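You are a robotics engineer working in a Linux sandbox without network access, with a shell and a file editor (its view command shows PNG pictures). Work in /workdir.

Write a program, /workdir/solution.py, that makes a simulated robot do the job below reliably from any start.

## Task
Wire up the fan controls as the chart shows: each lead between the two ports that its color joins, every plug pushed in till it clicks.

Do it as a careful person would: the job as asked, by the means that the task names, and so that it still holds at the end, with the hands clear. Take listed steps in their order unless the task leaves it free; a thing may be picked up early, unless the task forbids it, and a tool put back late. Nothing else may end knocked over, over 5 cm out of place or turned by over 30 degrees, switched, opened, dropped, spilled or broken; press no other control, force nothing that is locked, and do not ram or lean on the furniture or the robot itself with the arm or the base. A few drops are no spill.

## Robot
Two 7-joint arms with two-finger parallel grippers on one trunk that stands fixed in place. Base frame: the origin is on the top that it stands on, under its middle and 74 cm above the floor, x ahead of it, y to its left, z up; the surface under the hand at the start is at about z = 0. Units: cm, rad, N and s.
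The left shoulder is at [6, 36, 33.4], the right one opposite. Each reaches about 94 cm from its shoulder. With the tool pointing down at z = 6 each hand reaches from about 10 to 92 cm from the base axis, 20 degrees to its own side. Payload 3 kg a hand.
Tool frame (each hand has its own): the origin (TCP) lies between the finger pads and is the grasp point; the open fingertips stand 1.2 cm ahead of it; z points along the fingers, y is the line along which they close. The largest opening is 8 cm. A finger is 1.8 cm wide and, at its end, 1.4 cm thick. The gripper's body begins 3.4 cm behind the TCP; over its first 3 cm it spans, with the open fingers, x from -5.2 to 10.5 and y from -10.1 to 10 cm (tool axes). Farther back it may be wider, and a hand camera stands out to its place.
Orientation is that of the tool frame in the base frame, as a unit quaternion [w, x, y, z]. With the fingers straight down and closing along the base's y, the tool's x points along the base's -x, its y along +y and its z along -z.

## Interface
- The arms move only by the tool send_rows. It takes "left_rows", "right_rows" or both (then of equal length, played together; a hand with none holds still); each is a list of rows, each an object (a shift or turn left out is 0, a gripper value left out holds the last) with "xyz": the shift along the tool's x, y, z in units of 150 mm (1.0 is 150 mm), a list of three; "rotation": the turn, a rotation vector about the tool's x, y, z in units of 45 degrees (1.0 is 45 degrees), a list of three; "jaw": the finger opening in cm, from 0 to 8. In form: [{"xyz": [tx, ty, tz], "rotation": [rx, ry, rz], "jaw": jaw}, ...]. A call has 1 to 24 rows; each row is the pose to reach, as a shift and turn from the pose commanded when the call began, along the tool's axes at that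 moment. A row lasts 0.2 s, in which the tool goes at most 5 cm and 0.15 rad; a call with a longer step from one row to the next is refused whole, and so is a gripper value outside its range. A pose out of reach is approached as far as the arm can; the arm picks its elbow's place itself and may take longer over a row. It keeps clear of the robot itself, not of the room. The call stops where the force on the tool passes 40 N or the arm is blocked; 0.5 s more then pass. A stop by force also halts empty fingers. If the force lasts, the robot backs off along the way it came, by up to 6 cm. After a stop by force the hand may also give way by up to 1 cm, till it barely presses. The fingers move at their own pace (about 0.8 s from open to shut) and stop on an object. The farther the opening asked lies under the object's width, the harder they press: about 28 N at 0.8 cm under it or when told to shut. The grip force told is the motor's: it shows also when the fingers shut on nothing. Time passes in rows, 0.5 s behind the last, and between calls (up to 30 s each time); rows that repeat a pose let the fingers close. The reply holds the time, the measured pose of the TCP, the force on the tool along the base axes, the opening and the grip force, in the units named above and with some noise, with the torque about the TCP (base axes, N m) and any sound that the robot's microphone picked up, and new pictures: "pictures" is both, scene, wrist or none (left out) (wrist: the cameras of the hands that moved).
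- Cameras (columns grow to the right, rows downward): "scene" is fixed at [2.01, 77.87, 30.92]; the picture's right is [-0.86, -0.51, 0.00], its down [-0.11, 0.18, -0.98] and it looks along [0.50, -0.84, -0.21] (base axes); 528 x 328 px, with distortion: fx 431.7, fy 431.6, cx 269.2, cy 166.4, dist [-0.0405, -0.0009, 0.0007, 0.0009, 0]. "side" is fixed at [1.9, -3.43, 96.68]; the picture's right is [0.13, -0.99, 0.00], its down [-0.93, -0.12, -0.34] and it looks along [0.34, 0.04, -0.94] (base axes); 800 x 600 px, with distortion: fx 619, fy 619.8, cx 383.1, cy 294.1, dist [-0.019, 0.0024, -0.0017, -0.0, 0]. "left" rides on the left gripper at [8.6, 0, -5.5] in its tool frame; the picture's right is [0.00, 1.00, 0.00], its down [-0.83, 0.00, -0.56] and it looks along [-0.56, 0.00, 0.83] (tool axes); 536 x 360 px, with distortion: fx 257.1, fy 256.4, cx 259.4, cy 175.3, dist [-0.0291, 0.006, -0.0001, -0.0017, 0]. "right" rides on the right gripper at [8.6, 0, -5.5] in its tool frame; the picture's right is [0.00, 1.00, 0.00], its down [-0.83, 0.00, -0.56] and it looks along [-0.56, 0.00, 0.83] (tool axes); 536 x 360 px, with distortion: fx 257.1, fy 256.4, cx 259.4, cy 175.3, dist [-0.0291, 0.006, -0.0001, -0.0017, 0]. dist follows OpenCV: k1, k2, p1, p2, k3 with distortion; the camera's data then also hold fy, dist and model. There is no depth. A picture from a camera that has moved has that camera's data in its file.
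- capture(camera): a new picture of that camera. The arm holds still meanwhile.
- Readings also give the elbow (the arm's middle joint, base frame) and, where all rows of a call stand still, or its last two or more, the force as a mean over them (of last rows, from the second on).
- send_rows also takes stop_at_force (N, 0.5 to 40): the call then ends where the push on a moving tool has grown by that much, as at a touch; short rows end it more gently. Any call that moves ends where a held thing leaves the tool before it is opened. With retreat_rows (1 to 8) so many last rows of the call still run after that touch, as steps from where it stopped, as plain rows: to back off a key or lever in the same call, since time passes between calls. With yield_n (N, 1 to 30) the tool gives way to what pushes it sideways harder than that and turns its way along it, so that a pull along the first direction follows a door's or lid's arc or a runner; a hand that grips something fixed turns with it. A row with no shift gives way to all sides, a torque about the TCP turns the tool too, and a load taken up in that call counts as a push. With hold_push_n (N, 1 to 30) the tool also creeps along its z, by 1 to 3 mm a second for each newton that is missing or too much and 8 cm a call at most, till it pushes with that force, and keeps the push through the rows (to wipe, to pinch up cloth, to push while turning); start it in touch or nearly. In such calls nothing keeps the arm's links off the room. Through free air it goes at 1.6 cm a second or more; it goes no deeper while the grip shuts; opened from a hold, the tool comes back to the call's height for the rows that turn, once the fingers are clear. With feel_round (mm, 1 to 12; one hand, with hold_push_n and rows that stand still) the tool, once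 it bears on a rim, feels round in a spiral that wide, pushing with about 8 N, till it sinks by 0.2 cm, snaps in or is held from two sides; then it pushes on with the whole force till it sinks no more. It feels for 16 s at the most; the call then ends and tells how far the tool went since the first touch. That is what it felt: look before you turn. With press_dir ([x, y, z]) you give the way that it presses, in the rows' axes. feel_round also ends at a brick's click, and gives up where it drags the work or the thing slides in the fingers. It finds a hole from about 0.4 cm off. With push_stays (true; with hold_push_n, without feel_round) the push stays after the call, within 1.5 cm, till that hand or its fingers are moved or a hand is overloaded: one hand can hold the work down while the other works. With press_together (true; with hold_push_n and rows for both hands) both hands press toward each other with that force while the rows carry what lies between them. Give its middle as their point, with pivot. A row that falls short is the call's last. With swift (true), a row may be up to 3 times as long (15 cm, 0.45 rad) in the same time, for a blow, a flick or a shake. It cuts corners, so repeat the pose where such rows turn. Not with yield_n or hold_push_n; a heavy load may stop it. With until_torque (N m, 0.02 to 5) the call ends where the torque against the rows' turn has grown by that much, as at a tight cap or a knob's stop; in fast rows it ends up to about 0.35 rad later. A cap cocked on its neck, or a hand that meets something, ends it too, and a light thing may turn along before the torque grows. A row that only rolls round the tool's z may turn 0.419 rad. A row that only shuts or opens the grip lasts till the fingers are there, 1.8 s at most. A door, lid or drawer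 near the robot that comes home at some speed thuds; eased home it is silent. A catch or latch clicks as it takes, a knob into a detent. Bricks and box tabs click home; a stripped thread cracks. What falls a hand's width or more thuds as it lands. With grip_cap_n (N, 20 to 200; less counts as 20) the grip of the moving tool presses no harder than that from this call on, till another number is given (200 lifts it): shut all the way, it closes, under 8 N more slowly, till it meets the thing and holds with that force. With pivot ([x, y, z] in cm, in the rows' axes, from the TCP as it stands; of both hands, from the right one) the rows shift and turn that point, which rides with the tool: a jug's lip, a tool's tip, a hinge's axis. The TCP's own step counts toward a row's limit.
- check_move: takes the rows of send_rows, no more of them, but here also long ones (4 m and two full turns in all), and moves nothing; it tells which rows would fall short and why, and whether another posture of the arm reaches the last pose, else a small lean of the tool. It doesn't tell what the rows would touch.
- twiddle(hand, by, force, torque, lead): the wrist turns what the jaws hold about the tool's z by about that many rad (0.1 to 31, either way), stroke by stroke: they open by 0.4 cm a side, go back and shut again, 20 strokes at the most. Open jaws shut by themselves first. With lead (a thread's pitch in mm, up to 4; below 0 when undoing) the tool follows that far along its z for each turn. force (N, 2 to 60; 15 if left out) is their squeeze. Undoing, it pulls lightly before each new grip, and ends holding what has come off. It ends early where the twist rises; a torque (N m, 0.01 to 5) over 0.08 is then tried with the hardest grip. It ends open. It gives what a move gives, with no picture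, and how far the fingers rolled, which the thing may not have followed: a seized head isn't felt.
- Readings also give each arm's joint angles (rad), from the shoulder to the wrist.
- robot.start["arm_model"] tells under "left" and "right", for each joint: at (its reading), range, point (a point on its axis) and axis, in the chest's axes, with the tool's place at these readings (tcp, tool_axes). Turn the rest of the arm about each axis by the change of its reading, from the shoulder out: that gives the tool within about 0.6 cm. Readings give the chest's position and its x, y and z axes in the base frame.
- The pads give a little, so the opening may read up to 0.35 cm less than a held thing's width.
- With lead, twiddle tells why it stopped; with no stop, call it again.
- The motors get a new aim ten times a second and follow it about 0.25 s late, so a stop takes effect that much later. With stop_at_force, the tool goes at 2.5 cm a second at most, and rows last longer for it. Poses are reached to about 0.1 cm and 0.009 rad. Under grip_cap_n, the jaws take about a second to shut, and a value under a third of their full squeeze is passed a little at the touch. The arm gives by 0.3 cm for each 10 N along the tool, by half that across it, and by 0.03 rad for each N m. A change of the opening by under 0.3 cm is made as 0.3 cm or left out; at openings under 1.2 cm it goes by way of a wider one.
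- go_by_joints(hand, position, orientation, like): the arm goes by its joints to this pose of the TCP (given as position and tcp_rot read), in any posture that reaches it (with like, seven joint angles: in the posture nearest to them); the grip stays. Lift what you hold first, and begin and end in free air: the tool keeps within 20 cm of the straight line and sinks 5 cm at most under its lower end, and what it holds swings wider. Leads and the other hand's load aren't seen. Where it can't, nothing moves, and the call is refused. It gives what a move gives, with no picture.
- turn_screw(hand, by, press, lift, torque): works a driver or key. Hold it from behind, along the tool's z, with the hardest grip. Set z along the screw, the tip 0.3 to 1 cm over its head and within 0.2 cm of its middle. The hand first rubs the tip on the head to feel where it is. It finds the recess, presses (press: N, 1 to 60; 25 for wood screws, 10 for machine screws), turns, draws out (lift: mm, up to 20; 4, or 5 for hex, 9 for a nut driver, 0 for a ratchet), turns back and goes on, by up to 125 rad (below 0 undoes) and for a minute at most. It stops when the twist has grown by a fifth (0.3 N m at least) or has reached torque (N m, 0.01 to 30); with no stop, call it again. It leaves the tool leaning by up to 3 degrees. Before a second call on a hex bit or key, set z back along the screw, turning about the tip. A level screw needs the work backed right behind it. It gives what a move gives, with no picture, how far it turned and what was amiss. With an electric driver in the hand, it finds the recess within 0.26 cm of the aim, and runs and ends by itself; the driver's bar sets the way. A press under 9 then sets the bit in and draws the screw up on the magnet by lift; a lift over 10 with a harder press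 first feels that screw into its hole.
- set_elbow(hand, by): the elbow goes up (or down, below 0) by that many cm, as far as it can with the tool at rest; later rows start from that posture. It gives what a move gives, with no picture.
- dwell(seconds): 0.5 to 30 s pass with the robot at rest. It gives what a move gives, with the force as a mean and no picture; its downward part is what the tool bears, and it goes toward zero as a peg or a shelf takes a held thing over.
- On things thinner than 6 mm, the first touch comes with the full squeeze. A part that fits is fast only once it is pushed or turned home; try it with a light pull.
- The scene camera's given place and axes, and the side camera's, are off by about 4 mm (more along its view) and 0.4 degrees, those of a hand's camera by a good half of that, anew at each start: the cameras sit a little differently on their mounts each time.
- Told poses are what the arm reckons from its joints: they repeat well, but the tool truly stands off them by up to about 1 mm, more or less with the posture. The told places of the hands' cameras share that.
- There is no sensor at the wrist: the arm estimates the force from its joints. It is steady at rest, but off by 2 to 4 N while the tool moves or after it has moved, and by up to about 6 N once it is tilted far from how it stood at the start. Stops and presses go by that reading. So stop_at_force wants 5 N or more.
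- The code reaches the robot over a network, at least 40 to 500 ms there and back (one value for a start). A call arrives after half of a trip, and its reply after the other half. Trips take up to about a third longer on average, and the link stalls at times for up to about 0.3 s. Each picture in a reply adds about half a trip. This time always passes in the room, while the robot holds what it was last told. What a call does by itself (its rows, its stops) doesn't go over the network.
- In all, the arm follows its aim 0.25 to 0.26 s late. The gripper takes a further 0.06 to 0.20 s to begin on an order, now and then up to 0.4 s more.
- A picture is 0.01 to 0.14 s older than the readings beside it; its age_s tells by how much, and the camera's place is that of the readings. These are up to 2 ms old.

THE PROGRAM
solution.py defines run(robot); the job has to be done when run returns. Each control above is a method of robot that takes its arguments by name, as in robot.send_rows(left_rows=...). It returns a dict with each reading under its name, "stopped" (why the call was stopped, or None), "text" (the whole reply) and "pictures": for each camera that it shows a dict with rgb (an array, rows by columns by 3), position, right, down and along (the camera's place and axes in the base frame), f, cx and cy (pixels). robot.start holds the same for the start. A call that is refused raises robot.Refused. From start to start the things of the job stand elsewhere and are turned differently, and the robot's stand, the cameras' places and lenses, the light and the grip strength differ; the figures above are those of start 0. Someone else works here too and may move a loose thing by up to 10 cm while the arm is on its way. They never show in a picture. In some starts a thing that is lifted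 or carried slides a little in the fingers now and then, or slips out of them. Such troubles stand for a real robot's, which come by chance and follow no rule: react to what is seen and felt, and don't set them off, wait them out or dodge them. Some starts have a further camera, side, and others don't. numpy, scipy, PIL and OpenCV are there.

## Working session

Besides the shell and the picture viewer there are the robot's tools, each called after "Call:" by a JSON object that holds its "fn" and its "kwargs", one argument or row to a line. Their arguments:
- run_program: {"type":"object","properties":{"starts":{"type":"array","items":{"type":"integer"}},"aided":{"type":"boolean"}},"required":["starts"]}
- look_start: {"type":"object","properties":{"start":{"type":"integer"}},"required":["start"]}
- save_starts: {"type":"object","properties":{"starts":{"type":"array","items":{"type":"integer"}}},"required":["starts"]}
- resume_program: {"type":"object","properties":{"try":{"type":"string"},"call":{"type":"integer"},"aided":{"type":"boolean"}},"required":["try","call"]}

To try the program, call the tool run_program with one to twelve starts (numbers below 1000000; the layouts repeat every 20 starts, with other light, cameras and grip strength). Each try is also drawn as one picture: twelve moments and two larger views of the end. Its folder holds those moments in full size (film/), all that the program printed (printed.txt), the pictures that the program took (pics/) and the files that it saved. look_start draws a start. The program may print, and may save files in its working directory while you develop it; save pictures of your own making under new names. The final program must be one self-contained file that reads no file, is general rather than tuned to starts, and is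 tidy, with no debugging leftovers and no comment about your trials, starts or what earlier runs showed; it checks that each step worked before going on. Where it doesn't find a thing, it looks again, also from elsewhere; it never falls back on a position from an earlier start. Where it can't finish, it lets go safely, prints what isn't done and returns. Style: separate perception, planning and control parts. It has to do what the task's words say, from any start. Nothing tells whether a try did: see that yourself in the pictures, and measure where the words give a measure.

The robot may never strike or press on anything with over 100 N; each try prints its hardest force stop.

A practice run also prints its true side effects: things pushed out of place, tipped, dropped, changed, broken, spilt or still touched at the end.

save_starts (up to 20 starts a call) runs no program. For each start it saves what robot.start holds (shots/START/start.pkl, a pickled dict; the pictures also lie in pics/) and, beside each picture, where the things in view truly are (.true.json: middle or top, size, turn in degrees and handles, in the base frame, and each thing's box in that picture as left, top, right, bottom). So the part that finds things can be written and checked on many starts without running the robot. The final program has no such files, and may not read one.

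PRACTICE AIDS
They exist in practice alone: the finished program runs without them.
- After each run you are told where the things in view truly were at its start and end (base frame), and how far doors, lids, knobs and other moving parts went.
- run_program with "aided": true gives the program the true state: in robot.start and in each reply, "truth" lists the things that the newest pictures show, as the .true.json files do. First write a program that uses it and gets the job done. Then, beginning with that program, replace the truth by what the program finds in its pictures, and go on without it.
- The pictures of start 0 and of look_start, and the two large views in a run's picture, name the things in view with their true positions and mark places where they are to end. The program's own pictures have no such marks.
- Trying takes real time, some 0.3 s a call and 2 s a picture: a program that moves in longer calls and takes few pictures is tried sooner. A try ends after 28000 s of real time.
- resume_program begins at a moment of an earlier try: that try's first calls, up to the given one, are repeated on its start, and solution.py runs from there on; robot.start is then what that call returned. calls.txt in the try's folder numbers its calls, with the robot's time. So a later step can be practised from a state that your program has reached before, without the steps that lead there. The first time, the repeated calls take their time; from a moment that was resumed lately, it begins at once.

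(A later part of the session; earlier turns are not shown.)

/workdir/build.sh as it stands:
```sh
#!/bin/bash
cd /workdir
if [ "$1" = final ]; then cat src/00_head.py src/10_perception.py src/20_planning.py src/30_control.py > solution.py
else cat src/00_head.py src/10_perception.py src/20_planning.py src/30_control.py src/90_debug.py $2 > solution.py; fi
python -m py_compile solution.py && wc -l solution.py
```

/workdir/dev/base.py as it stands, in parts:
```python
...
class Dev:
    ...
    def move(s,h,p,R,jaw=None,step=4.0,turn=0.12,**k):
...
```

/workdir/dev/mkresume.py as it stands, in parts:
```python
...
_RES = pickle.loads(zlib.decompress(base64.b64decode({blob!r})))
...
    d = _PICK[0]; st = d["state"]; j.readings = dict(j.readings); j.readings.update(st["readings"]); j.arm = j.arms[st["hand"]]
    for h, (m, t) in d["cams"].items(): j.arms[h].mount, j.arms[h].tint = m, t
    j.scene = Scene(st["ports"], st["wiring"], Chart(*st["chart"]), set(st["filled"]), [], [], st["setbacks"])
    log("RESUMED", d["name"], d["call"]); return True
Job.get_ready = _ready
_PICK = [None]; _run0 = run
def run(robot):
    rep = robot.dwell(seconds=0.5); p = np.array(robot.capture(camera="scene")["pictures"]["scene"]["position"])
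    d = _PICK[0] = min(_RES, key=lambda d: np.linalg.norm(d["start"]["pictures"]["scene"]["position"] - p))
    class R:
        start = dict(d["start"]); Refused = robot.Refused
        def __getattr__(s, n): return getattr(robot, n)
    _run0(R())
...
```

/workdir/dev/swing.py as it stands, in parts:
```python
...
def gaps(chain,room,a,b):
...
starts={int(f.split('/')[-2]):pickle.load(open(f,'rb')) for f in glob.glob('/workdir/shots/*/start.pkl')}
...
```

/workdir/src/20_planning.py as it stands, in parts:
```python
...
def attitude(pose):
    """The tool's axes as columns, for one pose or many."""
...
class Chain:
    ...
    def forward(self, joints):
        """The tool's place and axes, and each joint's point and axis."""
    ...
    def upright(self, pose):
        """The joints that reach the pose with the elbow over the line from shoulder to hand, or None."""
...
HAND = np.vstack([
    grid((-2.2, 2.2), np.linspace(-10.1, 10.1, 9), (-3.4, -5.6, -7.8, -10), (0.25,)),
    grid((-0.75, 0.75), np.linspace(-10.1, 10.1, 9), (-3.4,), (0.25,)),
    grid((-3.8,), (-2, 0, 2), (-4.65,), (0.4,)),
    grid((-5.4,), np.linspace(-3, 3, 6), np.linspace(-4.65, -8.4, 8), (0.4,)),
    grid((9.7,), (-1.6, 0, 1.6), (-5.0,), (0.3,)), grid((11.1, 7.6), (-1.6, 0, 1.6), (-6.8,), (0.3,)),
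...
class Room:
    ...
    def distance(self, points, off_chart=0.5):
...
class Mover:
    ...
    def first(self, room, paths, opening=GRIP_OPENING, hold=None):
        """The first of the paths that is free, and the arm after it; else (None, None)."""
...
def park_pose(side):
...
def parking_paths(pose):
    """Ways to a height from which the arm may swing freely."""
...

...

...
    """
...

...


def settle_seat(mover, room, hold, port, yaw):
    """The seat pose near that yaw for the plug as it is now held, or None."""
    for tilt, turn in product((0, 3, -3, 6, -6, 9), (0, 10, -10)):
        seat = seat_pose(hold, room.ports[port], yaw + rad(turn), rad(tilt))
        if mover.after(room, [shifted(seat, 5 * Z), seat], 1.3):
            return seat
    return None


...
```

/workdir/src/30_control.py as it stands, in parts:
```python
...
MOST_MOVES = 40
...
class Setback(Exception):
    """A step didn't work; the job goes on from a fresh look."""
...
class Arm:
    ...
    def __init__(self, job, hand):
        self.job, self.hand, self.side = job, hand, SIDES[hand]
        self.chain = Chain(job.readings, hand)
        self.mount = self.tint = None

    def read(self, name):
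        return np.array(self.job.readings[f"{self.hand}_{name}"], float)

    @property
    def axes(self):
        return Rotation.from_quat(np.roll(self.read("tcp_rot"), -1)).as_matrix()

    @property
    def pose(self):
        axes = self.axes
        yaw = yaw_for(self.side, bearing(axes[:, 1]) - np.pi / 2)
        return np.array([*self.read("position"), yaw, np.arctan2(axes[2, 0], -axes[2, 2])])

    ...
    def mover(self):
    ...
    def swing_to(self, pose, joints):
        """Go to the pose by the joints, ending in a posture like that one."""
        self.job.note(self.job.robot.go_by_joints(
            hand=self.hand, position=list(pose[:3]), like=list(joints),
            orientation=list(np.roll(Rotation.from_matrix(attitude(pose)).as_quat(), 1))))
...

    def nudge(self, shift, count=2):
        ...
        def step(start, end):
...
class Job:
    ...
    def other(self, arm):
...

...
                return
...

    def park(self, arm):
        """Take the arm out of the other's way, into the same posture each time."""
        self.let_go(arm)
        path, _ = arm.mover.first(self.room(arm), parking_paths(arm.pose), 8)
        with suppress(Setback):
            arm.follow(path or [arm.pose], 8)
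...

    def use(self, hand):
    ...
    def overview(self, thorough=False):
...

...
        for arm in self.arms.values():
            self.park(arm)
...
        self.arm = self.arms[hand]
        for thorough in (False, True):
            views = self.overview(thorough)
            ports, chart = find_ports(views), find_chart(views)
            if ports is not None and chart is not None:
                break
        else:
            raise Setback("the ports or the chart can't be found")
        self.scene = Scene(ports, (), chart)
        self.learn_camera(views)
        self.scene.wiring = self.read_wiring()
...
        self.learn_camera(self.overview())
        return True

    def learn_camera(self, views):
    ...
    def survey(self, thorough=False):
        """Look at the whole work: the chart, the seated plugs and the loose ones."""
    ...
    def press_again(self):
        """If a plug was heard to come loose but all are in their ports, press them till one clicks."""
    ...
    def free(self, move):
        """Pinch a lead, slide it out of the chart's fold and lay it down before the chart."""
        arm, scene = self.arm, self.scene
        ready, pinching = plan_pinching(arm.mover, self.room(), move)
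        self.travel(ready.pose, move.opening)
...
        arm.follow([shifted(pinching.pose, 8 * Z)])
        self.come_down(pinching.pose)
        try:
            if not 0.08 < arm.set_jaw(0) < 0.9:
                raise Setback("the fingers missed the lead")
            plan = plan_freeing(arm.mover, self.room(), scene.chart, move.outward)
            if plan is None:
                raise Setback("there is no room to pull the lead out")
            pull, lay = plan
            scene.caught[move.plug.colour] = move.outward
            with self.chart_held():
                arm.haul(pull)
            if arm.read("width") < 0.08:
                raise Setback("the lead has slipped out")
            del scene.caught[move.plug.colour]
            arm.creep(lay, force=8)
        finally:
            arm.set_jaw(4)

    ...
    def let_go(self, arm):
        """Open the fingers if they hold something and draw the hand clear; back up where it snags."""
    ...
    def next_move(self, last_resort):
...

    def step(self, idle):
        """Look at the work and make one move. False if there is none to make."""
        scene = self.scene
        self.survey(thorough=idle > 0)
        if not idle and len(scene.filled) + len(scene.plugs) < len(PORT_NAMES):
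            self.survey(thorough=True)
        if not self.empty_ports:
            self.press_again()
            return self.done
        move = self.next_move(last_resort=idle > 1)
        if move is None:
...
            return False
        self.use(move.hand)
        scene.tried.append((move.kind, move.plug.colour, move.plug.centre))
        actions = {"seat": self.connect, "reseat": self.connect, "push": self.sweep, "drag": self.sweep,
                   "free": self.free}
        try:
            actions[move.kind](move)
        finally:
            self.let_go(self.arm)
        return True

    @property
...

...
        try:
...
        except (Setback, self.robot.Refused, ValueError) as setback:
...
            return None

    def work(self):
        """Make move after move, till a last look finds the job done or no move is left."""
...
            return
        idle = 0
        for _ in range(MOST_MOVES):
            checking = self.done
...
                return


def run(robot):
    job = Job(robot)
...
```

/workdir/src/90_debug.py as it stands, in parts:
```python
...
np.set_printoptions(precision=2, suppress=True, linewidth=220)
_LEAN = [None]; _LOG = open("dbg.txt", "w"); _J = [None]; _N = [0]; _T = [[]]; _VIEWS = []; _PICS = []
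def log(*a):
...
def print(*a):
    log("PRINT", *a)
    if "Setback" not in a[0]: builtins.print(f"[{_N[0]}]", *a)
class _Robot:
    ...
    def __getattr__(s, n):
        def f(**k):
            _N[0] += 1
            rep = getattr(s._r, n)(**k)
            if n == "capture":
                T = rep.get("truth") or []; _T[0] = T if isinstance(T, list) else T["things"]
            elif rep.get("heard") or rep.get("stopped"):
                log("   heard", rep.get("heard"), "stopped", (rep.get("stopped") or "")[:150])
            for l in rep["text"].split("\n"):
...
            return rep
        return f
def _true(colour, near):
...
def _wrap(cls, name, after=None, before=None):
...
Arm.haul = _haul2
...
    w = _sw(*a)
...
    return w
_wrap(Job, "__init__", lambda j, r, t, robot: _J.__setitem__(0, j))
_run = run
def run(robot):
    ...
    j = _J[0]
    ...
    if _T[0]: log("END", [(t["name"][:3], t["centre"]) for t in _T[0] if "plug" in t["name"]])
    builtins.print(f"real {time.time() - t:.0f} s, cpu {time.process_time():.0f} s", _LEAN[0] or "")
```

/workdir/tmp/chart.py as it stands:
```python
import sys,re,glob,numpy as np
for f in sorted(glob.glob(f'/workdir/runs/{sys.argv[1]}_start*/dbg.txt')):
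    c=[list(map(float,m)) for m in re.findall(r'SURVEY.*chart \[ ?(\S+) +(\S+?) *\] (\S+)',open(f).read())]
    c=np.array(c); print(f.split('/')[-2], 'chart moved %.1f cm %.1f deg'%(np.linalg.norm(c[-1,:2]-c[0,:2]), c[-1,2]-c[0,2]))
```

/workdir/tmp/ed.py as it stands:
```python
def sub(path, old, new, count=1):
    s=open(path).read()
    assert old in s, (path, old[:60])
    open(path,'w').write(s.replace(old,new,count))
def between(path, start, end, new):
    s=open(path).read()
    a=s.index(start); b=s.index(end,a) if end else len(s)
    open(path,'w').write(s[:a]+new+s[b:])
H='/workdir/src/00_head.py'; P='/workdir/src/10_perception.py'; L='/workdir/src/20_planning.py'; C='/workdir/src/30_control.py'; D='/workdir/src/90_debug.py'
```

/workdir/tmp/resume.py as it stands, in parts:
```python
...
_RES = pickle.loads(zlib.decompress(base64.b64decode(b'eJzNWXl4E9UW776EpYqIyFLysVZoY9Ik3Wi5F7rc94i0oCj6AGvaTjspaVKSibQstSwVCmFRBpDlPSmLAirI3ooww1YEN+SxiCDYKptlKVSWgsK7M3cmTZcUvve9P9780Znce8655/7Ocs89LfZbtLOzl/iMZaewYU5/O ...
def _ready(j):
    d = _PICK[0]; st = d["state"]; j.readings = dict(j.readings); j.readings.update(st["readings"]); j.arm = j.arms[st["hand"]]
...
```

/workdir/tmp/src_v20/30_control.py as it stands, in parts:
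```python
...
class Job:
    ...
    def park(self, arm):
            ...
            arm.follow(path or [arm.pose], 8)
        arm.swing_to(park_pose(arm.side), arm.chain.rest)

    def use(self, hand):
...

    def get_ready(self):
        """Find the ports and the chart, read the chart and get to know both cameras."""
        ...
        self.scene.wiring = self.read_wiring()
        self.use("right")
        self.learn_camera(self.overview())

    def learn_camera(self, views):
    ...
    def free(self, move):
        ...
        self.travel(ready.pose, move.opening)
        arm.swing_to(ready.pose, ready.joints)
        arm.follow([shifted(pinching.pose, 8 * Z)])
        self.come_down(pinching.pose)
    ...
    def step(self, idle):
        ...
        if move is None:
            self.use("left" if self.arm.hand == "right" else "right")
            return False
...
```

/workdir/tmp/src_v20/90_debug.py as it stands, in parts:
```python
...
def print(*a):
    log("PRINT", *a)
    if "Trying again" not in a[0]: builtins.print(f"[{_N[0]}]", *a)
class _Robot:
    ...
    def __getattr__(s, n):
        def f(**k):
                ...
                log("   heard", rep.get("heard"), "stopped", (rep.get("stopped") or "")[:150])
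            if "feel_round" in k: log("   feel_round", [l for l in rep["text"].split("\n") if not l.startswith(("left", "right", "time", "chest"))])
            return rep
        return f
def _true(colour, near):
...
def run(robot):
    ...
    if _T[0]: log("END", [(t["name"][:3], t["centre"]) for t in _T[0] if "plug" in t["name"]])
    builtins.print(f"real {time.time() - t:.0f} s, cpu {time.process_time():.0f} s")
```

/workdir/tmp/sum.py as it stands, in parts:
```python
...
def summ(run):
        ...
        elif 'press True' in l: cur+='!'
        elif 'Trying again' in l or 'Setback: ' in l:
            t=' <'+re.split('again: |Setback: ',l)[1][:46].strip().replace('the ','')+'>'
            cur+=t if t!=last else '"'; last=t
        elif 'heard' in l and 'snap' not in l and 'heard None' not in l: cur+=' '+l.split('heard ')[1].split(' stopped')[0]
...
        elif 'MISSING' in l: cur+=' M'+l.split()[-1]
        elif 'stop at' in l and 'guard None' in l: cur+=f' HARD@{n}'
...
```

```bash
cd /workdir/tmp; cat > e4.py <<'E'
from ed import *
sub(L,'''def settle_seat(''','''def swing_ways(mover, room, pose, joints):
    """Ways to a posture by the joints, as lists of (pose, joints), the one with the most room first.

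    One goes straight there; the others set the elbow upright first.
    """
    def tightness(way):
        chain, postures, total = mover.chain, [mover.joints] + [joints for _, joints in way], 0.0
        for posture in np.vstack([np.linspace(*leg, 14) for leg in zip(postures, postures[1:])]):
            tcp, tool, _, _ = chain.forward(posture)
            hand = np.column_stack([tcp + HAND[:, :3] @ tool.T, HAND[:, 3]])
            balls = np.vstack([chain.balls(posture)[:8], hand, np.append(tcp, 2)])
            total += max(2 - (room.distance(balls[:, :3]) - balls[:, 3]).min(), 0)
        return total

    stops = [(via, mover.chain.upright(via))
             for via in (mover.pose, np.array([42, 20 * mover.chain.side, 40, 0, 0]))]
    ways = [[(pose, joints)]] + [[stop, (pose, joints)] for stop in stops if stop[1] is not None]
    return sorted(ways, key=lambda way: tightness(way) + 0.5 * len(way))


def settle_seat(''')
sub(C,'''            orientation=list(np.roll(Rotation.from_matrix(attitude(pose)).as_quat(), 1))))
''','''            orientation=list(np.roll(Rotation.from_matrix(attitude(pose)).as_quat(), 1))))
        if self.job.readings["stopped"] or np.linalg.norm((self.pose - pose)[:3]) > 1:
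            raise Setback(f"the {self.hand} arm was held up on its way")
''')
sub(C,'''        arm.swing_to(park_pose(arm.side), arm.chain.rest)
''','''        self.swing(arm, park_pose(arm.side), arm.chain.rest)
''')
sub(C,'''    def park(self, arm):''','''    def swing(self, arm, pose, joints):
        """Take the arm to that posture by its joints; if it is held up, go by another way."""
        for attempt in range(2):
            ways = swing_ways(arm.mover, self.room(arm), pose, joints)
            way = max(ways[:attempt + 1], key=len)
            with suppress(Setback, self.robot.Refused):
                for stop in way:
                    arm.swing_to(*stop)
                return
        raise Setback(f"the {arm.hand} arm finds no free way")

    def park(self, arm):''')
sub(C,'        arm.swing_to(ready.pose, ready.joints)\n','        self.swing(arm, ready.pose, ready.joints)\n')
between(C,'    def get_ready(self):','        for thorough in (False, True):','''    def get_ready(self, hand):
        """Find the ports and the chart, read the chart and get to know both cameras, this hand's first."""
        for arm in self.arms.values():
            self.park(arm)
            arm.mount = arm.tint = None
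        self.arm = self.arms[hand]
''')
sub(C,'''        self.use("right")
        self.learn_camera(self.overview())
''','''        self.use(self.other(self.arm).hand)
        self.learn_camera(self.overview())
        return True
''')
sub(C,'''self.use("left" if self.arm.hand == "right" else "right")''','self.use(self.other(self.arm).hand)')
between(C,'    def work(self):','def run(robot):','''    def attempt(self, action, argument):
        """What the action returns, or None if it meets a setback."""
        try:
            return action(argument)
        except (Setback, self.robot.Refused, ValueError) as setback:
            print(f"Setback: {setback}")
            return None

    def work(self):
        """Make move after move, till a last look finds the job done or no move is left."""
        if not any(self.attempt(self.get_ready, hand) for hand in ("left", "right", "left")):
            return
        idle = 0
        for _ in range(MOST_MOVES):
            checking = self.done
            moved = self.attempt(self.step, idle)
            if moved is not None:
                idle = 0 if moved else idle + 1
            if idle > 3 or (checking and moved and self.done):
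                return


''')
sub(D,'''    if "Trying again" not in a[0]''','''    if "Setback" not in a[0]''')
sub(D,'''            if "feel_round" in k: log("   feel_round", [l for l in rep["text"].split("\\n") if not l.startswith(("left", "right", "time", "chest"))])
''','''            for l in rep["text"].split("\\n"):
                if "leant" in l: log("   LEANT", n, l)
                if "hardest press" in l: _LEAN[0] = l
''')
sub(D,'_LOG = open(','_LEAN = [None]; _LOG = open(')
sub(D,'''cpu {time.process_time():.0f} s")''','''cpu {time.process_time():.0f} s", _LEAN[0] or "")''')
sub(D,'''_wrap(Job, "__init__"''','''_sw = swing_ways
def swing_ways(*a):
    w = _sw(*a)
    if len(w[0]) > 1: log("   swing via", w[0][0][0], "from", a[0].joints)
    return w
_wrap(Job, "__init__"''')
sub('/workdir/tmp/sum.py',"'Trying again' in l","'Trying again' in l or 'Setback: ' in l")
sub('/workdir/tmp/sum.py',"l.split('again: ')[1]","re.split('again: |Setback: ',l)[1]")
sub('/workdir/tmp/sum.py',"        elif 'MISSING'","        elif 'LEANT' in l: cur+=f' LEANT@{n}'\n        elif 'swing via' in l: cur+=' via'\n        elif 'MISSING'")
sub('/workdir/dev/mkresume.py','def _ready(j):','def _ready(j, hand=None):')
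sub('/workdir/dev/mkresume.py','''d["call"])
Job''','''d["call"]); return True
Job''')
E
python e4.py; cd ..; ./build.sh; cd dev; cat > swing2.py <<'E'
from swing import *
import collections
c=collections.Counter(); t=time.time()
for n in sorted(starts):
    class R: start=starts[n]
    j=Job(R)
    for arm in j.arms.values():
        room=j.room(arm); path,m=arm.mover.first(room,parking_paths(arm.pose),8); m=m or arm.mover
        w=swing_ways(m,room,park_pose(arm.side),arm.chain.rest); c[len(w[0]),len(w)]+=1
        if len(w[0])>1: print(n,arm.hand,w[0][0], gaps(arm.chain,room,m.joints,w[0][0][1])[0].min(axis=1), gaps(arm.chain,room,w[0][0][1],arm.chain.rest)[0].min())
print(c,(time.time()-t)/len(starts)/2)
E
python swing2.py
```

```text
2212 solution.py
47 right (array([ 47.64, -19.08,  30.  ,   0.  ,   0.  ]), array([ 0.39, -0.26, -0.  ,  2.44, -0.  ,  0.96,  0.39])) [0.66 1.02 1.4  1.8  2.21 2.64 3.08 3.53 3.99 4.45 4.92 5.39 5.86 6.32 6.78 7.23] 3.9845521137671724
59 right (array([ 42, -20,  40,   0,   0]), array([ 0.42, -0.52, -0.  ,  2.41, -0.  ,  1.25,  0.42])) [4.61 6.23 7.45 7.4  7.3  7.17 7.   6.79 6.55 6.27 5.95 5.61 5.23 4.82 4.39 3.93] 2.7611189985907885
Counter({(1, 3): 104, (2, 3): 2}) 0.02886329506928066
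```

```bash
cd /workdir/tmp; cat > e5.py <<'E'
from ed import *
sub(C,'''        self.learn_camera(self.overview())
        return True
''','''        self.learn_camera(self.overview())
''')
between(C,'    def attempt(self, action','def run(robot):','''    def attempt(self, action, argument):
        """Whether the action goes through without a setback."""
        try:
            action(argument)
        except (Setback, self.robot.Refused, ValueError) as setback:
            print(f"Setback: {setback}")
            return False
        return True

    def work(self):
        """Make move after move, till a last look finds the job done or no move is left."""
        if not any(self.attempt(self.get_ready, hand) for hand in ("left", "right", "left")):
            return
        idle = 0
        while idle < 4 and len(self.scene.tried) < MOST_MOVES:
            checking, moves = self.done, len(self.scene.tried)
            if self.attempt(self.step, idle) and checking and self.done:
                return
            idle = 0 if len(self.scene.tried) > moves else idle + 1


''')
between(C,'    def step(self, idle):','    @property\n    def empty_ports','''    def step(self, idle):
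        """Look at the work and make one move. idle: how many looks in a row have led to none."""
        self.survey(thorough=idle > 0)
        if not idle and len(self.scene.plugs) < len(self.empty_ports):
            self.survey(thorough=True)
        if not self.empty_ports:
            self.press_again()
        elif move := self.next_move(last_resort=idle > 1):
            self.make(move)
        else:
            self.use(self.other(self.arm).hand)

    def make(self, move):
        actions = {"seat": self.connect, "reseat": self.connect, "push": self.sweep, "drag": self.sweep,
                   "free": self.free}
        self.use(move.hand)
        self.scene.tried.append((move.kind, move.plug.colour, move.plug.centre))
        try:
            actions[move.kind](move)
        finally:
            self.let_go(self.arm)

''')
E
python e5.py; cd ..; ./build.sh; sed -n '/    def swing(self/,/    def overview/p;/    def next_move/,/^def run/p' src/30_control.py | head -120
```

```text
2209 solution.py
    def swing(self, arm, pose, joints):
        """Take the arm to that posture by its joints; if it is held up, go by another way."""
        for attempt in range(2):
            ways = swing_ways(arm.mover, self.room(arm), pose, joints)
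            way = max(ways[:attempt + 1], key=len)
            with suppress(Setback, self.robot.Refused):
                for stop in way:
                    arm.swing_to(*stop)
                return
        raise Setback(f"the {arm.hand} arm finds no free way")

    def park(self, arm):
        """Take the arm out of the other's way, into the same posture each time."""
        self.let_go(arm)
        path, _ = arm.mover.first(self.room(arm), parking_paths(arm.pose), 8)
        with suppress(Setback):
            arm.follow(path or [arm.pose], 8)
        self.swing(arm, park_pose(arm.side), arm.chain.rest)

    def use(self, hand):
        if self.arm.hand != hand:
            self.park(self.arm)
            self.arm = self.arms[hand]

    def views_from(self, poses, opening=8):
        views = []
        for pose in sorted(poses, key=lambda pose: pose[1], reverse=self.arm.pose[1] > 0):
            if self.arm.mover.route(self.room(), pose)[0]:
                self.travel(pose, opening)
                views.append(self.arm.look())
        return views

    def overview(self, thorough=False):
    def next_move(self, last_resort):
        arms = {self.arm.hand: (self.arm.mover, self.room())}
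        for hand, arm in self.arms.items():
            arms.setdefault(hand, (arm.mover, self.room(arm, parked=True)))
        return choose_move(self.scene, arms, last_resort)

    def step(self, idle):
        """Look at the work and make one move. idle: how many looks in a row have led to none."""
        self.survey(thorough=idle > 0)
        if not idle and len(self.scene.plugs) < len(self.empty_ports):
            self.survey(thorough=True)
        if not self.empty_ports:
            self.press_again()
        elif move := self.next_move(last_resort=idle > 1):
            self.make(move)
        else:
            self.use(self.other(self.arm).hand)

    def make(self, move):
        actions = {"seat": self.connect, "reseat": self.connect, "push": self.sweep, "drag": self.sweep,
                   "free": self.free}
        self.use(move.hand)
        self.scene.tried.append((move.kind, move.plug.colour, move.plug.centre))
        try:
            actions[move.kind](move)
        finally:
            self.let_go(self.arm)

    @property
    def empty_ports(self):
        filled = self.scene.filled if self.scene else ()
        return [name for port, name in enumerate(PORT_NAMES) if port not in filled]

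    @property
    def done(self):
        return not self.empty_ports and self.latched >= len(PORT_NAMES)

    def attempt(self, action, argument):
        """Whether the action goes through without a setback."""
        try:
            action(argument)
        except (Setback, self.robot.Refused, ValueError) as setback:
            print(f"Setback: {setback}")
            return False
        return True

    def work(self):
        """Make move after move, till a last look finds the job done or no move is left."""
        if not any(self.attempt(self.get_ready, hand) for hand in ("left", "right", "left")):
            return
        idle = 0
        while idle < 4 and len(self.scene.tried) < MOST_MOVES:
            checking, moves = self.done, len(self.scene.tried)
            if self.attempt(self.step, idle) and checking and self.done:
                return
            idle = 0 if len(self.scene.tried) > moves else idle + 1


def run(robot):
```

Call:
{"fn": "run_program", "kwargs": {
  "starts": [47,60,62,56,57,80,81,82,91,67]
}}

```text
start 47: the program ran to its end; ended at 1408 s after 531 calls; force stops 0; side effects: none; picture: runs/034_start47/film.png
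truly, at the start (base frame, cm): blue lead middle [35.0, 7.1, 0.3]; blue plug middle [33.6, 25.2, 0.6], turned -176.0 degrees; blue plug middle [36.4, -11.0, 0.6], turned 5.0 degrees; green lead middle [43.9, -6.4, 0.4]; green plug middle [39.0, 11.1, 0.6], turned 15.0 degrees; green plug middle [48.3, -23.9, 0.6], turned -169.0 degrees; red lead middle [41.8, 8.2, 0.4]; red plug middle [40.4, 26.3, 0.6], turned -176.0 degrees; red plug middle [43.0, -9.9, 0.7], turned -13.0 degrees; yellow lead middle [44.4, -6.5, 0.3]; yellow plug middle [44.2, 11.7, 0.6], turned 180.0 degrees; yellow plug middle [44.8, -24.7, 0.6], turned 1.0 degrees; black lead middle [49.7, 3.3, 0.3]; black plug middle [47.6, 21.3, 0.6], turned -174.0 degrees; black plug middle [51.9, -14.8, 0.6], turned 7.0 degrees; wiring chart middle [63.7, 10.7, 13.3], turned -91.0 degrees
truly, at the end (base frame, cm): blue lead middle [20.9, 5.6, 11.1]; blue plug middle [26.0, 7.5, 4.8], turned -172.0 degrees; blue plug middle [26.0, -0.5, 4.8], turned -10.0 degrees; green lead middle [32.8, -15.5, 9.9]; green plug middle [38.8, -26.5, 4.7], turned 47.0 degrees; green plug middle [26.0, -10.5, 4.7], turned 125.0 degrees; red lead middle [21.6, 23.6, 11.9]; red plug middle [26.0, 26.5, 4.7], turned -158.0 degrees; red plug middle [26.0, 17.5, 4.7], turned 2.0 degrees; yellow lead middle [20.9, -21.2, 6.7]; yellow plug middle [26.0, -24.5, 4.7], turned -152.0 degrees; yellow plug middle [26.0, -15.5, 4.7], turned 112.0 degrees; black lead middle [23.4, 2.7, 12.5]; black plug middle [26.0, 12.5, 4.8], turned -83.0 degrees; black plug middle [26.0, -5.5, 4.7], turned -116.0 degrees
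[531] All five leads are plugged in.
real 1919 s, cpu 174 s

start 60: the program ran to its end; ended at 1574 s after 766 calls; force stops 1, the hardest at 40 N; side effects: none; picture: runs/034_start60/film.png
truly, at the start (base frame, cm): blue lead middle [34.1, 5.0, 0.3]; blue plug middle [35.3, 23.1, 0.6], turned 176.0 degrees; blue plug middle [33.0, -13.2, 0.6], turned -3.0 degrees; green lead middle [38.2, -1.2, 0.3]; green plug middle [37.4, 17.0, 0.6], turned -178.0 degrees; green plug middle [39.0, -19.4, 0.6], turned 3.0 degrees; red lead middle [43.5, 7.7, 0.3]; red plug middle [45.1, 25.8, 0.6], turned 174.0 degrees; red plug middle [42.0, -10.5, 0.6], turned -4.0 degrees; yellow lead middle [44.5, 0.3, 0.3]; yellow plug middle [45.1, 18.4, 0.6], turned 177.0 degrees; yellow plug middle [44.1, -17.9, 0.6], turned -1.0 degrees; black lead middle [53.2, 0.5, 0.4]; black plug middle [48.8, 17.9, 0.6], turned -169.0 degrees; black plug middle [57.7, -16.8, 0.7], turned 1.0 degrees; wiring chart middle [63.4, 10.7, 13.3], turned -92.0 degrees
truly, at the end (base frame, cm): blue lead middle [20.4, 2.9, 10.6]; blue plug middle [26.0, 7.5, 4.7], turned -162.0 degrees; blue plug middle [26.0, -0.5, 4.7], turned -25.0 degrees; green lead middle [32.2, -16.0, 7.2]; green plug middle [38.8, -26.5, 4.8], turned -140.0 degrees; green plug middle [26.0, -10.5, 4.7], turned -19.0 degrees; red lead middle [20.9, 21.6, 10.9]; red plug middle [26.0, 26.5, 4.7], turned 169.0 degrees; red plug middle [26.0, 17.5, 4.8], turned -24.0 degrees; yellow lead middle [21.0, -21.3, 6.6]; yellow plug middle [26.0, -24.5, 4.7], turned -154.0 degrees; yellow plug middle [26.1, -15.5, 4.7], turned 118.0 degrees; black lead middle [23.6, 5.1, 9.0]; black plug middle [26.0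, 12.5, 4.7], turned -132.0 degrees; black plug middle [26.1, -5.5, 4.7], turned -95.0 degrees
[766] All five leads are plugged in.
real 2275 s, cpu 146 s

start 62: the program ran to its end; ended at 1596 s after 606 calls; force stops 0; side effects: none; picture: runs/034_start62/film.png
truly, at the start (base frame, cm): blue lead middle [34.3, -2.7, 0.3]; blue plug middle [34.7, 15.5, 0.6], turned 178.0 degrees; blue plug middle [34.1, -20.9, 0.6], turned 0.0 degrees; green lead middle [38.8, -4.5, 0.3]; green plug middle [39.3, 13.7, 0.6], turned 178.0 degrees; green plug middle [38.3, -22.7, 0.6], turned -1.0 degrees; red lead middle [42.5, -4.0, 0.3]; red plug middle [42.6, 14.2, 0.6], turned 179.0 degrees; red plug middle [42.6, -22.2, 0.6], turned 1.0 degrees; yellow lead middle [45.0, 2.6, 0.3]; yellow plug middle [45.4, 20.7, 0.6], turned 178.0 degrees; yellow plug middle [44.7, -15.6, 0.6], turned 0.0 degrees; black lead middle [52.1, -6.5, 0.4]; black plug middle [48.4, 11.2, 0.7], turned 12.0 degrees; black plug middle [55.3, -24.2, 0.6], turned -176.0 degrees; wiring chart middle [63.1, 4.2, 13.3], turned -91.0 degrees
truly, at the end (base frame, cm): blue lead middle [21.0, -2.6, 11.3]; blue plug middle [26.0, 2.5, 4.7], turned -166.0 degrees; blue plug middle [26.0, -5.5, 4.7], turned -64.0 degrees; green lead middle [32.1, -21.0, 7.1]; green plug middle [38.8, -31.5, 4.7], turned -146.0 degrees; green plug middle [26.0, -15.5, 4.7], turned -15.0 degrees; red lead middle [23.6, 15.3, 13.5]; red plug middle [26.1, 12.5, 4.7], turned 56.0 degrees; red plug middle [26.0, 21.5, 4.8], turned 39.0 degrees; yellow lead middle [20.5, -25.7, 7.3]; yellow plug middle [26.0, -29.5, 4.7], turned -154.0 degrees; yellow plug middle [26.0, -20.5, 4.7], turned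 84.0 degrees; black lead middle [26.9, -0.6, 8.7]; black plug middle [26.0, 7.5, 4.7], turned 83.0 degrees; black plug middle [26.0, -10.5, 4.7], turned -36.0 degrees
[606] All five leads are plugged in.
real 2185 s, cpu 143 s

start 56: the program ran to its end; ended at 1211 s after 487 calls; force stops 0; side effects: none; picture: runs/034_start56/film.png
truly, at the start (base frame, cm): blue lead middle [33.4, 8.3, 0.3]; blue plug middle [34.3, 26.4, 0.6], turned 177.0 degrees; blue plug middle [32.6, -9.9, 0.6], turned -2.0 degrees; green lead middle [35.6, -1.0, 0.3]; green plug middle [38.0, 17.0, 0.6], turned 172.0 degrees; green plug middle [33.3, -19.1, 0.6], turned -7.0 degrees; red lead middle [42.1, 2.6, 0.3]; red plug middle [41.8, 20.8, 0.6], turned -179.0 degrees; red plug middle [42.5, -15.6, 0.6], turned 1.0 degrees; yellow lead middle [46.7, -7.5, 0.3]; yellow plug middle [43.8, 10.4, 0.6], turned -171.0 degrees; yellow plug middle [49.8, -25.5, 0.6], turned 10.0 degrees; black lead middle [46.6, 4.5, 0.4]; black plug middle [46.6, 22.7, 0.6], turned -178.0 degrees; black plug middle [44.1, -13.3, 0.7], turned -28.0 degrees; wiring chart middle [62.1, 7.5, 13.3], turned -90.0 degrees
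truly, at the end (base frame, cm): blue lead middle [20.5, 1.6, 10.1]; blue plug middle [26.0, 7.5, 4.7], turned -157.0 degrees; blue plug middle [26.0, -0.5, 4.7], turned -106.0 degrees; green lead middle [32.6, -15.8, 6.9]; green plug middle [26.0, -10.5, 4.8], turned 167.0 degrees; green plug middle [38.8, -26.5, 4.7], turned 42.0 degrees; red lead middle [20.8, 22.1, 11.2]; red plug middle [26.0, 26.5, 4.7], turned 172.0 degrees; red plug middle [25.9, 17.5, 4.8], turned -25.0 degrees; yellow lead middle [20.1, -19.8, 8.8]; yellow plug middle [25.9, -15.5, 4.8], turned -120.0 degrees; yellow plug middle [26.0, -24.5, 4.7], turned 38.0 degrees; black lead middle [22.8, 3.6, 11.6]; black plug middle [26.0, 12.5, 4.8], turned 63.0 degrees; black plug middle [26.0, -5.5, 4.7], turned 160.0 degrees
[487] All five leads are plugged in.
real 1759 s, cpu 163 s

start 57: the program ran to its end; ended at 1165 s after 479 calls; force stops 0; side effects: none; picture: runs/034_start57/film.png
truly, at the start (base frame, cm): blue lead middle [34.6, 3.2, 0.3]; blue plug middle [35.2, 21.3, 0.6], turned 178.0 degrees; blue plug middle [34.1, -15.0, 0.6], turned -1.0 degrees; green lead middle [37.8, 3.9, 0.3]; green plug middle [38.6, 22.1, 0.6], turned 177.0 degrees; green plug middle [37.2, -14.3, 0.6], turned -2.0 degrees; red lead middle [42.2, 3.6, 0.3]; red plug middle [42.8, 21.7, 0.6], turned 178.0 degrees; red plug middle [41.8, -14.6, 0.6], turned -1.0 degrees; yellow lead middle [47.7, -6.2, 0.3]; yellow plug middle [46.0, 11.9, 0.6], turned -175.0 degrees; yellow plug middle [50.1, -24.2, 0.6], turned 5.0 degrees; black lead middle [48.2, 1.1, 0.4]; black plug middle [47.7, 19.3, 0.6], turned 2.0 degrees; black plug middle [47.0, -16.9, 0.7], turned 179.0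 degrees; wiring chart middle [62.7, 9.3, 13.3], turned -89.0 degrees
truly, at the end (base frame, cm): blue lead middle [21.3, 2.2, 12.0]; blue plug middle [26.0, 7.5, 4.8], turned -156.0 degrees; blue plug middle [26.0, -0.5, 4.9], turned -26.0 degrees; green lead middle [33.1, -15.1, 8.7]; green plug middle [26.0, -10.5, 4.8], turned 171.0 degrees; green plug middle [38.8, -26.5, 4.8], turned 25.0 degrees; red lead middle [21.2, 23.4, 11.6]; red plug middle [26.0, 26.5, 4.7], turned -150.0 degrees; red plug middle [26.0, 17.5, 4.7], turned -5.0 degrees; yellow lead middle [20.5, -21.3, 6.9]; yellow plug middle [25.9, -15.5, 4.8], turned -74.0 degrees; yellow plug middle [26.0, -24.5, 4.7], turned 30.0 degrees; black lead middle [22.6, 2.9, 11.6]; black plug middle [26.0, 12.5, 4.7], turned -83.0 degrees; black plug middle [26.0, -5.5, 4.7], turned -102.0 degrees
[479] All five leads are plugged in.
real 1654 s, cpu 151 s

start 80: the program ran to its end; ended at 1398 s after 627 calls; force stops 0; side effects: none; picture: runs/034_start80/film.png
truly, at the start (base frame, cm): blue lead middle [34.1, 5.0, 0.3]; blue plug middle [35.3, 23.1, 0.6], turned 176.0 degrees; blue plug middle [33.0, -13.2, 0.6], turned -3.0 degrees; green lead middle [38.2, -1.2, 0.3]; green plug middle [37.4, 16.9, 0.6], turned -178.0 degrees; green plug middle [39.0, -19.4, 0.6], turned 3.0 degrees; red lead middle [43.5, 7.6, 0.3]; red plug middle [45.1, 25.7, 0.6], turned 174.0 degrees; red plug middle [42.0, -10.5, 0.6], turned -4.0 degrees; yellow lead middle [44.5, 0.3, 0.3]; yellow plug middle [45.1, 18.4, 0.6], turned 177.0 degrees; yellow plug middle [44.1, -17.9, 0.6], turned -1.0 degrees; black lead middle [53.2, 0.5, 0.4]; black plug middle [48.8, 17.9, 0.6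], turned -169.0 degrees; black plug middle [57.7, -16.8, 0.7], turned 1.0 degrees; wiring chart middle [63.4, 10.6, 13.3], turned -92.0 degrees
truly, at the end (base frame, cm): blue lead middle [20.6, 2.5, 11.0]; blue plug middle [26.0, 7.5, 4.7], turned -160.0 degrees; blue plug middle [26.0, -0.5, 4.7], turned -28.0 degrees; green lead middle [32.2, -16.0, 7.1]; green plug middle [38.8, -26.5, 4.7], turned -143.0 degrees; green plug middle [26.0, -10.5, 4.7], turned -15.0 degrees; red lead middle [22.8, 20.6, 13.1]; red plug middle [26.0, 17.5, 4.7], turned 69.0 degrees; red plug middle [26.0, 26.5, 4.7], turned 45.0 degrees; yellow lead middle [20.9, -21.3, 6.7]; yellow plug middle [26.0, -24.5, 4.8], turned -147.0 degrees; yellow plug middle [26.0, -15.5, 4.7], turned 107.0 degrees; black lead middle [23.2, 4.1, 12.2]; black plug middle [26.0, 12.5, 4.7], turned -81.0 degrees; black plug middle [26.0, -5.5, 4.7], turned 16.0 degrees
[627] All five leads are plugged in.
real 2101 s, cpu 138 s

start 81: the program ran to its end; ended at 1819 s after 762 calls; force stops 0; side effects: none; picture: runs/034_start81/film.png
truly, at the start (base frame, cm): blue lead middle [40.0, -6.2, 0.3]; blue plug middle [34.6, 11.1, 0.6], turned -168.0 degrees; blue plug middle [46.2, -23.2, 0.6], turned 18.0 degrees; green lead middle [36.8, 8.8, 0.3]; green plug middle [34.6, 26.9, 0.6], turned -173.0 degrees; green plug middle [39.2, -9.2, 0.7], turned -3.0 degrees; red lead middle [41.2, -0.4, 0.4]; red plug middle [42.5, 17.7, 0.6], turned 176.0 degrees; red plug middle [40.6, -18.6, 0.6], turned -4.0 degrees; yellow lead middle [42.4, 5.7, 0.4]; yellow plug middle [39.9, 23.6, 0.6], turned -178.0 degrees; yellow plug middle [44.8, -12.2, 0.6], turned 4.0 degrees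; black lead middle [52.4, -9.7, 0.4]; black plug middle [49.0, 8.1, 0.7], turned 10.0 degrees; black plug middle [55.3, -27.4, 0.6], turned -177.0 degrees; wiring chart middle [62.3, 4.7, 13.3], turned -88.0 degrees
truly, at the end (base frame, cm): blue lead middle [20.5, 3.4, 10.9]; blue plug middle [26.0, 7.5, 4.7], turned 177.0 degrees; blue plug middle [26.0, -0.5, 4.7], turned -30.0 degrees; green lead middle [29.8, -19.2, 12.2]; green plug middle [38.8, -26.5, 4.7], turned 169.0 degrees; green plug middle [26.0, -10.5, 4.8], turned 66.0 degrees; red lead middle [21.9, 24.0, 12.4]; red plug middle [26.0, 26.5, 4.7], turned -138.0 degrees; red plug middle [26.0, 17.5, 4.7], turned -36.0 degrees; yellow lead middle [21.0, -21.0, 6.2]; yellow plug middle [26.0, -24.5, 4.7], turned -158.0 degrees; yellow plug middle [26.0, -15.5, 4.7], turned 122.0 degrees; black lead middle [25.4, 5.7, 9.1]; black plug middle [26.0, 12.5, 4.7], turned -118.0 degrees; black plug middle [26.1, -5.5, 4.7], turned 111.0 degrees
[762] All five leads are plugged in.
real 2423 s, cpu 212 s

start 82: the program ran to its end; ended at 1556 s after 626 calls; force stops 0; side effects: none; picture: runs/034_start82/film.png
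truly, at the start (base frame, cm): blue lead middle [34.3, -2.7, 0.3]; blue plug middle [34.7, 15.5, 0.6], turned 178.0 degrees; blue plug middle [34.1, -20.8, 0.6], turned 0.0 degrees; green lead middle [38.8, -4.5, 0.3]; green plug middle [39.3, 13.7, 0.6], turned 178.0 degrees; green plug middle [38.4, -22.6, 0.6], turned -1.0 degrees; red lead middle [42.5, -4.0, 0.3]; red plug middle [42.6, 14.2, 0.6], turned 179.0 degrees; red plug middle [42.6, -22.2, 0.6], turned 1.0 degrees; yellow lead middle [45.0, 2.6, 0.3]; yellow plug middle [45.4, 20.8, 0.6], turned 178.0 degrees; yellow plug middle [44.7, -15.6, 0.6], turned 0.0 degrees; black lead middle [52.1, -6.5, 0.4]; black plug middle [48.4, 11.2, 0.7], turned 12.0 degrees; black plug middle [55.3, -24.2, 0.6], turned -176.0 degrees; wiring chart middle [63.1, 4.2, 13.3], turned -91.0 degrees
truly, at the end (base frame, cm): blue lead middle [20.0, -2.9, 8.7]; blue plug middle [26.0, 2.5, 4.8], turned -160.0 degrees; blue plug middle [26.0, -5.5, 4.7], turned -27.0 degrees; green lead middle [32.4, -20.8, 7.3]; green plug middle [38.8, -31.5, 4.7], turned -150.0 degrees; green plug middle [26.0, -15.5, 4.7], turned -23.0 degrees; red lead middle [22.2, 15.9, 12.8]; red plug middle [26.0, 12.5, 4.7], turned 134.0 degrees; red plug middle [26.0, 21.5, 4.8], turned 41.0 degrees; yellow lead middle [21.5, -26.9, 6.4]; yellow plug middle [26.0, -29.5, 4.7], turned 170.0 degrees; yellow plug middle [26.0, -20.5, 4.7], turned -172.0 degrees; black lead middle [23.0, -1.4, 11.0]; black plug middle [26.0, 7.5, 4.7], turned 46.0 degrees; black plug middle [26.0, -10.5, 4.7], turned -4.0 degrees
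[626] All five leads are plugged in.
real 2166 s, cpu 156 s

start 91: the program ran to its end; ended at 1531 s after 585 calls; force stops 0; side effects: none; picture: runs/034_start91/film.png
truly, at the start (base frame, cm): blue lead middle [34.5, 3.6, 0.3]; blue plug middle [33.4, 21.8, 0.6], turned -177.0 degrees; blue plug middle [35.6, -14.5, 0.6], turned 4.0 degrees; green lead middle [38.0, 5.2, 0.3]; green plug middle [37.5, 23.4, 0.6], turned -179.0 degrees; green plug middle [38.7, -12.9, 0.6], turned 2.0 degrees; red lead middle [42.1, 4.5, 0.3]; red plug middle [41.4, 22.7, 0.6], turned -178.0 degrees; red plug middle [43.0, -13.6, 0.6], turned 3.0 degrees; yellow lead middle [49.4, -3.4, 0.4]; yellow plug middle [45.8, 12.7, 0.6], turned 164.0 degrees; yellow plug middle [60.7, -17.0, 0.8], turned 18.0 degrees; black lead middle [50.6, 3.4, 0.4]; black plug middle [49.2, 21.4, 0.6], turned 15.0 degrees; black plug middle [50.1, -14.8, 0.7], turned -174.0 degrees; wiring chart middle [63.5, 6.6, 13.3], turned -88.0 degrees
truly, at the end (base frame, cm): blue lead middle [21.5, 2.4, 12.3]; blue plug middle [26.0, 7.5, 4.7], turned -160.0 degrees; blue plug middle [26.0, -0.5, 4.7], turned -26.0 degrees; green lead middle [32.3, -15.7, 8.3]; green plug middle [26.0, -10.5, 4.7], turned 166.0 degrees; green plug middle [38.8, -26.5, 4.7], turned 71.0 degrees; red lead middle [21.4, 23.5, 11.7]; red plug middle [26.1, 26.5, 4.7], turned -147.0 degrees; red plug middle [26.0, 17.5, 4.7], turned -7.0 degrees; yellow lead middle [21.1, -17.6, 8.3]; yellow plug middle [26.0, -24.5, 4.7], turned 158.0 degrees; yellow plug middle [26.0, -15.5, 4.7], turned 123.0 degrees; black lead middle [23.0, 2.6, 11.9]; black plug middle [26.0, 12.5, 4.7], turned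 -62.0 degrees; black plug middle [26.0, -5.5, 4.7], turned -117.0 degrees
[585] All five leads are plugged in.
real 2091 s, cpu 133 s

start 67: the program ran to its end; ended at 1413 s after 568 calls; force stops 0; side effects: none; picture: runs/034_start67/film.png
truly, at the start (base frame, cm): blue lead middle [35.0, 7.1, 0.3]; blue plug middle [33.6, 25.2, 0.6], turned -176.0 degrees; blue plug middle [36.4, -11.0, 0.6], turned 5.0 degrees; green lead middle [43.9, -6.4, 0.4]; green plug middle [39.0, 11.1, 0.6], turned 15.0 degrees; green plug middle [48.3, -23.9, 0.6], turned -169.0 degrees; red lead middle [41.8, 8.2, 0.4]; red plug middle [40.4, 26.3, 0.6], turned -176.0 degrees; red plug middle [43.0, -9.9, 0.7], turned -13.0 degrees; yellow lead middle [44.4, -6.5, 0.3]; yellow plug middle [44.2, 11.7, 0.6], turned 180.0 degrees; yellow plug middle [44.8, -24.7, 0.6], turned 1.0 degrees; black lead middle [49.7, 3.3, 0.3]; black plug middle [47.6, 21.3, 0.6], turned -174.0 degrees; black plug middle [51.9, -14.8, 0.6], turned 7.0 degrees; wiring chart middle [63.7, 10.7, 13.3], turned -91.0 degrees
truly, at the end (base frame, cm): blue lead middle [20.9, 5.2, 11.2]; blue plug middle [26.0, 7.5, 4.7], turned -71.0 degrees; blue plug middle [26.0, -0.5, 4.8], turned -13.0 degrees; green lead middle [32.5, -15.5, 8.1]; green plug middle [38.8, -26.5, 4.7], turned 72.0 degrees; green plug middle [26.0, -10.5, 4.7], turned 134.0 degrees; red lead middle [21.1, 23.6, 11.4]; red plug middle [25.9, 26.5, 4.7], turned -162.0 degrees; red plug middle [26.0, 17.5, 4.7], turned 2.0 degrees; yellow lead middle [20.9, -20.6, 6.0]; yellow plug middle [26.0, -24.5, 4.8], turned -157.0 degrees; yellow plug middle [26.0, -15.5, 4.7], turned 116.0 degrees; black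 lead middle [22.7, 2.8, 11.9]; black plug middle [26.0, 12.5, 4.7], turned -67.0 degrees; black plug middle [25.9, -5.5, 4.8], turned -117.0 degrees
[568] All five leads are plugged in.
real 1951 s, cpu 210 s
```

```bash
cd /workdir; ./build.sh final >/dev/null; python tmp/sum.py 034 47 60 62 80 81 82 91 67 | sed 's/|[0-9]*[LR] [a-z]*([-0-9,]*)>[0-9]!//g'; python tmp/chart.py 034; grep -c LEANT runs/034*/dbg.txt | tr '\n' ' '; echo; grep -h -B3 -A3 "guard None" runs/034_start60/dbg.txt | cut -c1-330
```

```text
034_start47  via|82R blu(40,21,39)>3 <plug has turned too far in fingers>|194L red(41,35,14)>0 <there is no room over plug>|247R bla(48,21,97)>push|427R gre(46,-24,-64)>push
034_start60 |163L red(44,9,-24)>1xxxxxx HARD@313x <plug didn't click>|532R bla(49,18,99)>free|688R bla(36,1,-52)>drag|708R bla(38,-0,-46)>push
034_start62  M1|387R bla(48,11,101)>free via|541R bla(35,-3,-53)>drag
034_start80 |369R bla(49,18,100)>free <lead is stuck>|437R bla(41,-16,131)>free
034_start81 |161R gre(36,-2,65)>drag|344L blu(40,-10,-30)>4 <there is no room round plug>|397L bla(55,-27,-80)>5 <left arm was held up: it fell short>"|421R bla(49,8,100)>free|580R bla(34,3,-60)>drag|600L bla(40,4,-26)>5 <there is no room round plug>|615L bla(40,4,-27)>5 <there is no room round plug>|628L bla(40,4,-27)>5 <there is no room round plug>|641L bla(26,13,-180)>RE2 pop!|687L bla(36,3,-54)>push|703L bla(41,8,-14)>drag
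034_start82 |162L red(44,4,173)>drag M1 M1 M1 M1|413R bla(48,11,102)>free via|567L bla(36,-3,-63)>push
034_start91 |164L red(42,35,10)>0 <there is no room over plug>|218R bla(49,22,104)>push|314R yel(46,13,76)>free
034_start67 |163L red(41,35,14)>0 <there is no room over plug>|174L red(41,35,14)>0 <there is no room over plug>|185L red(41,35,14)>0 <there is no room over plug>|196L red(26,17,-180)>RE1 pop!|243L red(42,35,11)>push|469R bla(47,21,97)>push
034_start47 chart moved 0.6 cm 0.2 deg
034_start56 chart moved 0.1 cm 0.3 deg
034_start57 chart moved 0.2 cm -0.2 deg
034_start60 chart moved 2.1 cm 4.3 deg
034_start62 chart moved 1.9 cm 4.3 deg
034_start67 chart moved 0.0 cm -0.1 deg
034_start80 chart moved 3.9 cm 5.0 deg
034_start81 chart moved 0.9 cm 0.1 deg
034_start82 chart moved 1.9 cm 4.4 deg
034_start91 chart moved 0.8 cm 1.7 deg
runs/034_start47/dbg.txt:0 runs/034_start56/dbg.txt:0 runs/034_start57/dbg.txt:0 runs/034_start60/dbg.txt:0 runs/034_start62/dbg.txt:0 runs/034_start67/dbg.txt:0 runs/034_start80/dbg.txt:0 runs/034_start81/dbg.txt:0 runs/034_start82/dbg.txt:0 runs/034_start91/dbg.txt:0 
[275]    press False at [26.59 17.3 ] grip 25.4: 1.13/-0 0.95/-0 0.83/0 0.69/0 0.50/0 0.33/1 0.24/1 -0.00/1 -0.08/1 -0.24/1 -0.37/3 -0.37/10 -0.38/14 -0.38/22 -0.38/26 -0.39/34 -0.37/10
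[294]    press False at [27.01 17.54] grip 24.8: 1.11/-0 1.00/-0 0.82/-0 0.66/-0 0.51/0 0.39/-0 0.23/0 0.08/-0 -0.09/-0 -0.21/0 -0.39/3 -0.40/9 -0.40/13 -0.40/21 -0.41/26 -0.41/34 -0.40/8
[313]    heard None stopped stopped in row 2 (left hand): the force on the tool passed its limit at 40 N (the readings are from after the stop); the commanded pose is now the mea
[313]    stop at [26.15 17.5   4.52] [-0. 79.] force [ 0.2  0.8 30.6] -> [ 0.6 -1.2  2.5] guard None
[314]    press False at [26.16 17.5 ] grip 24.7: 1.23/-1 1.02/0 0.94/0 0.72/1 0.58/1 0.43/1 0.26/1 0.10/1 -0.00/1 -0.18/0 -0.34/1 -0.37/4 -0.37/14 -0.37/18 -0.39/26 -0.39/31 -0.39/2 -0.39/1
[320] PRINT Setback: the plug didn't click
[328] SURVEY left t=631 cpu 4.3 filled [0, 3, 4] chart [53.89 11.13] -1.5 views [324, 326, 328]
```

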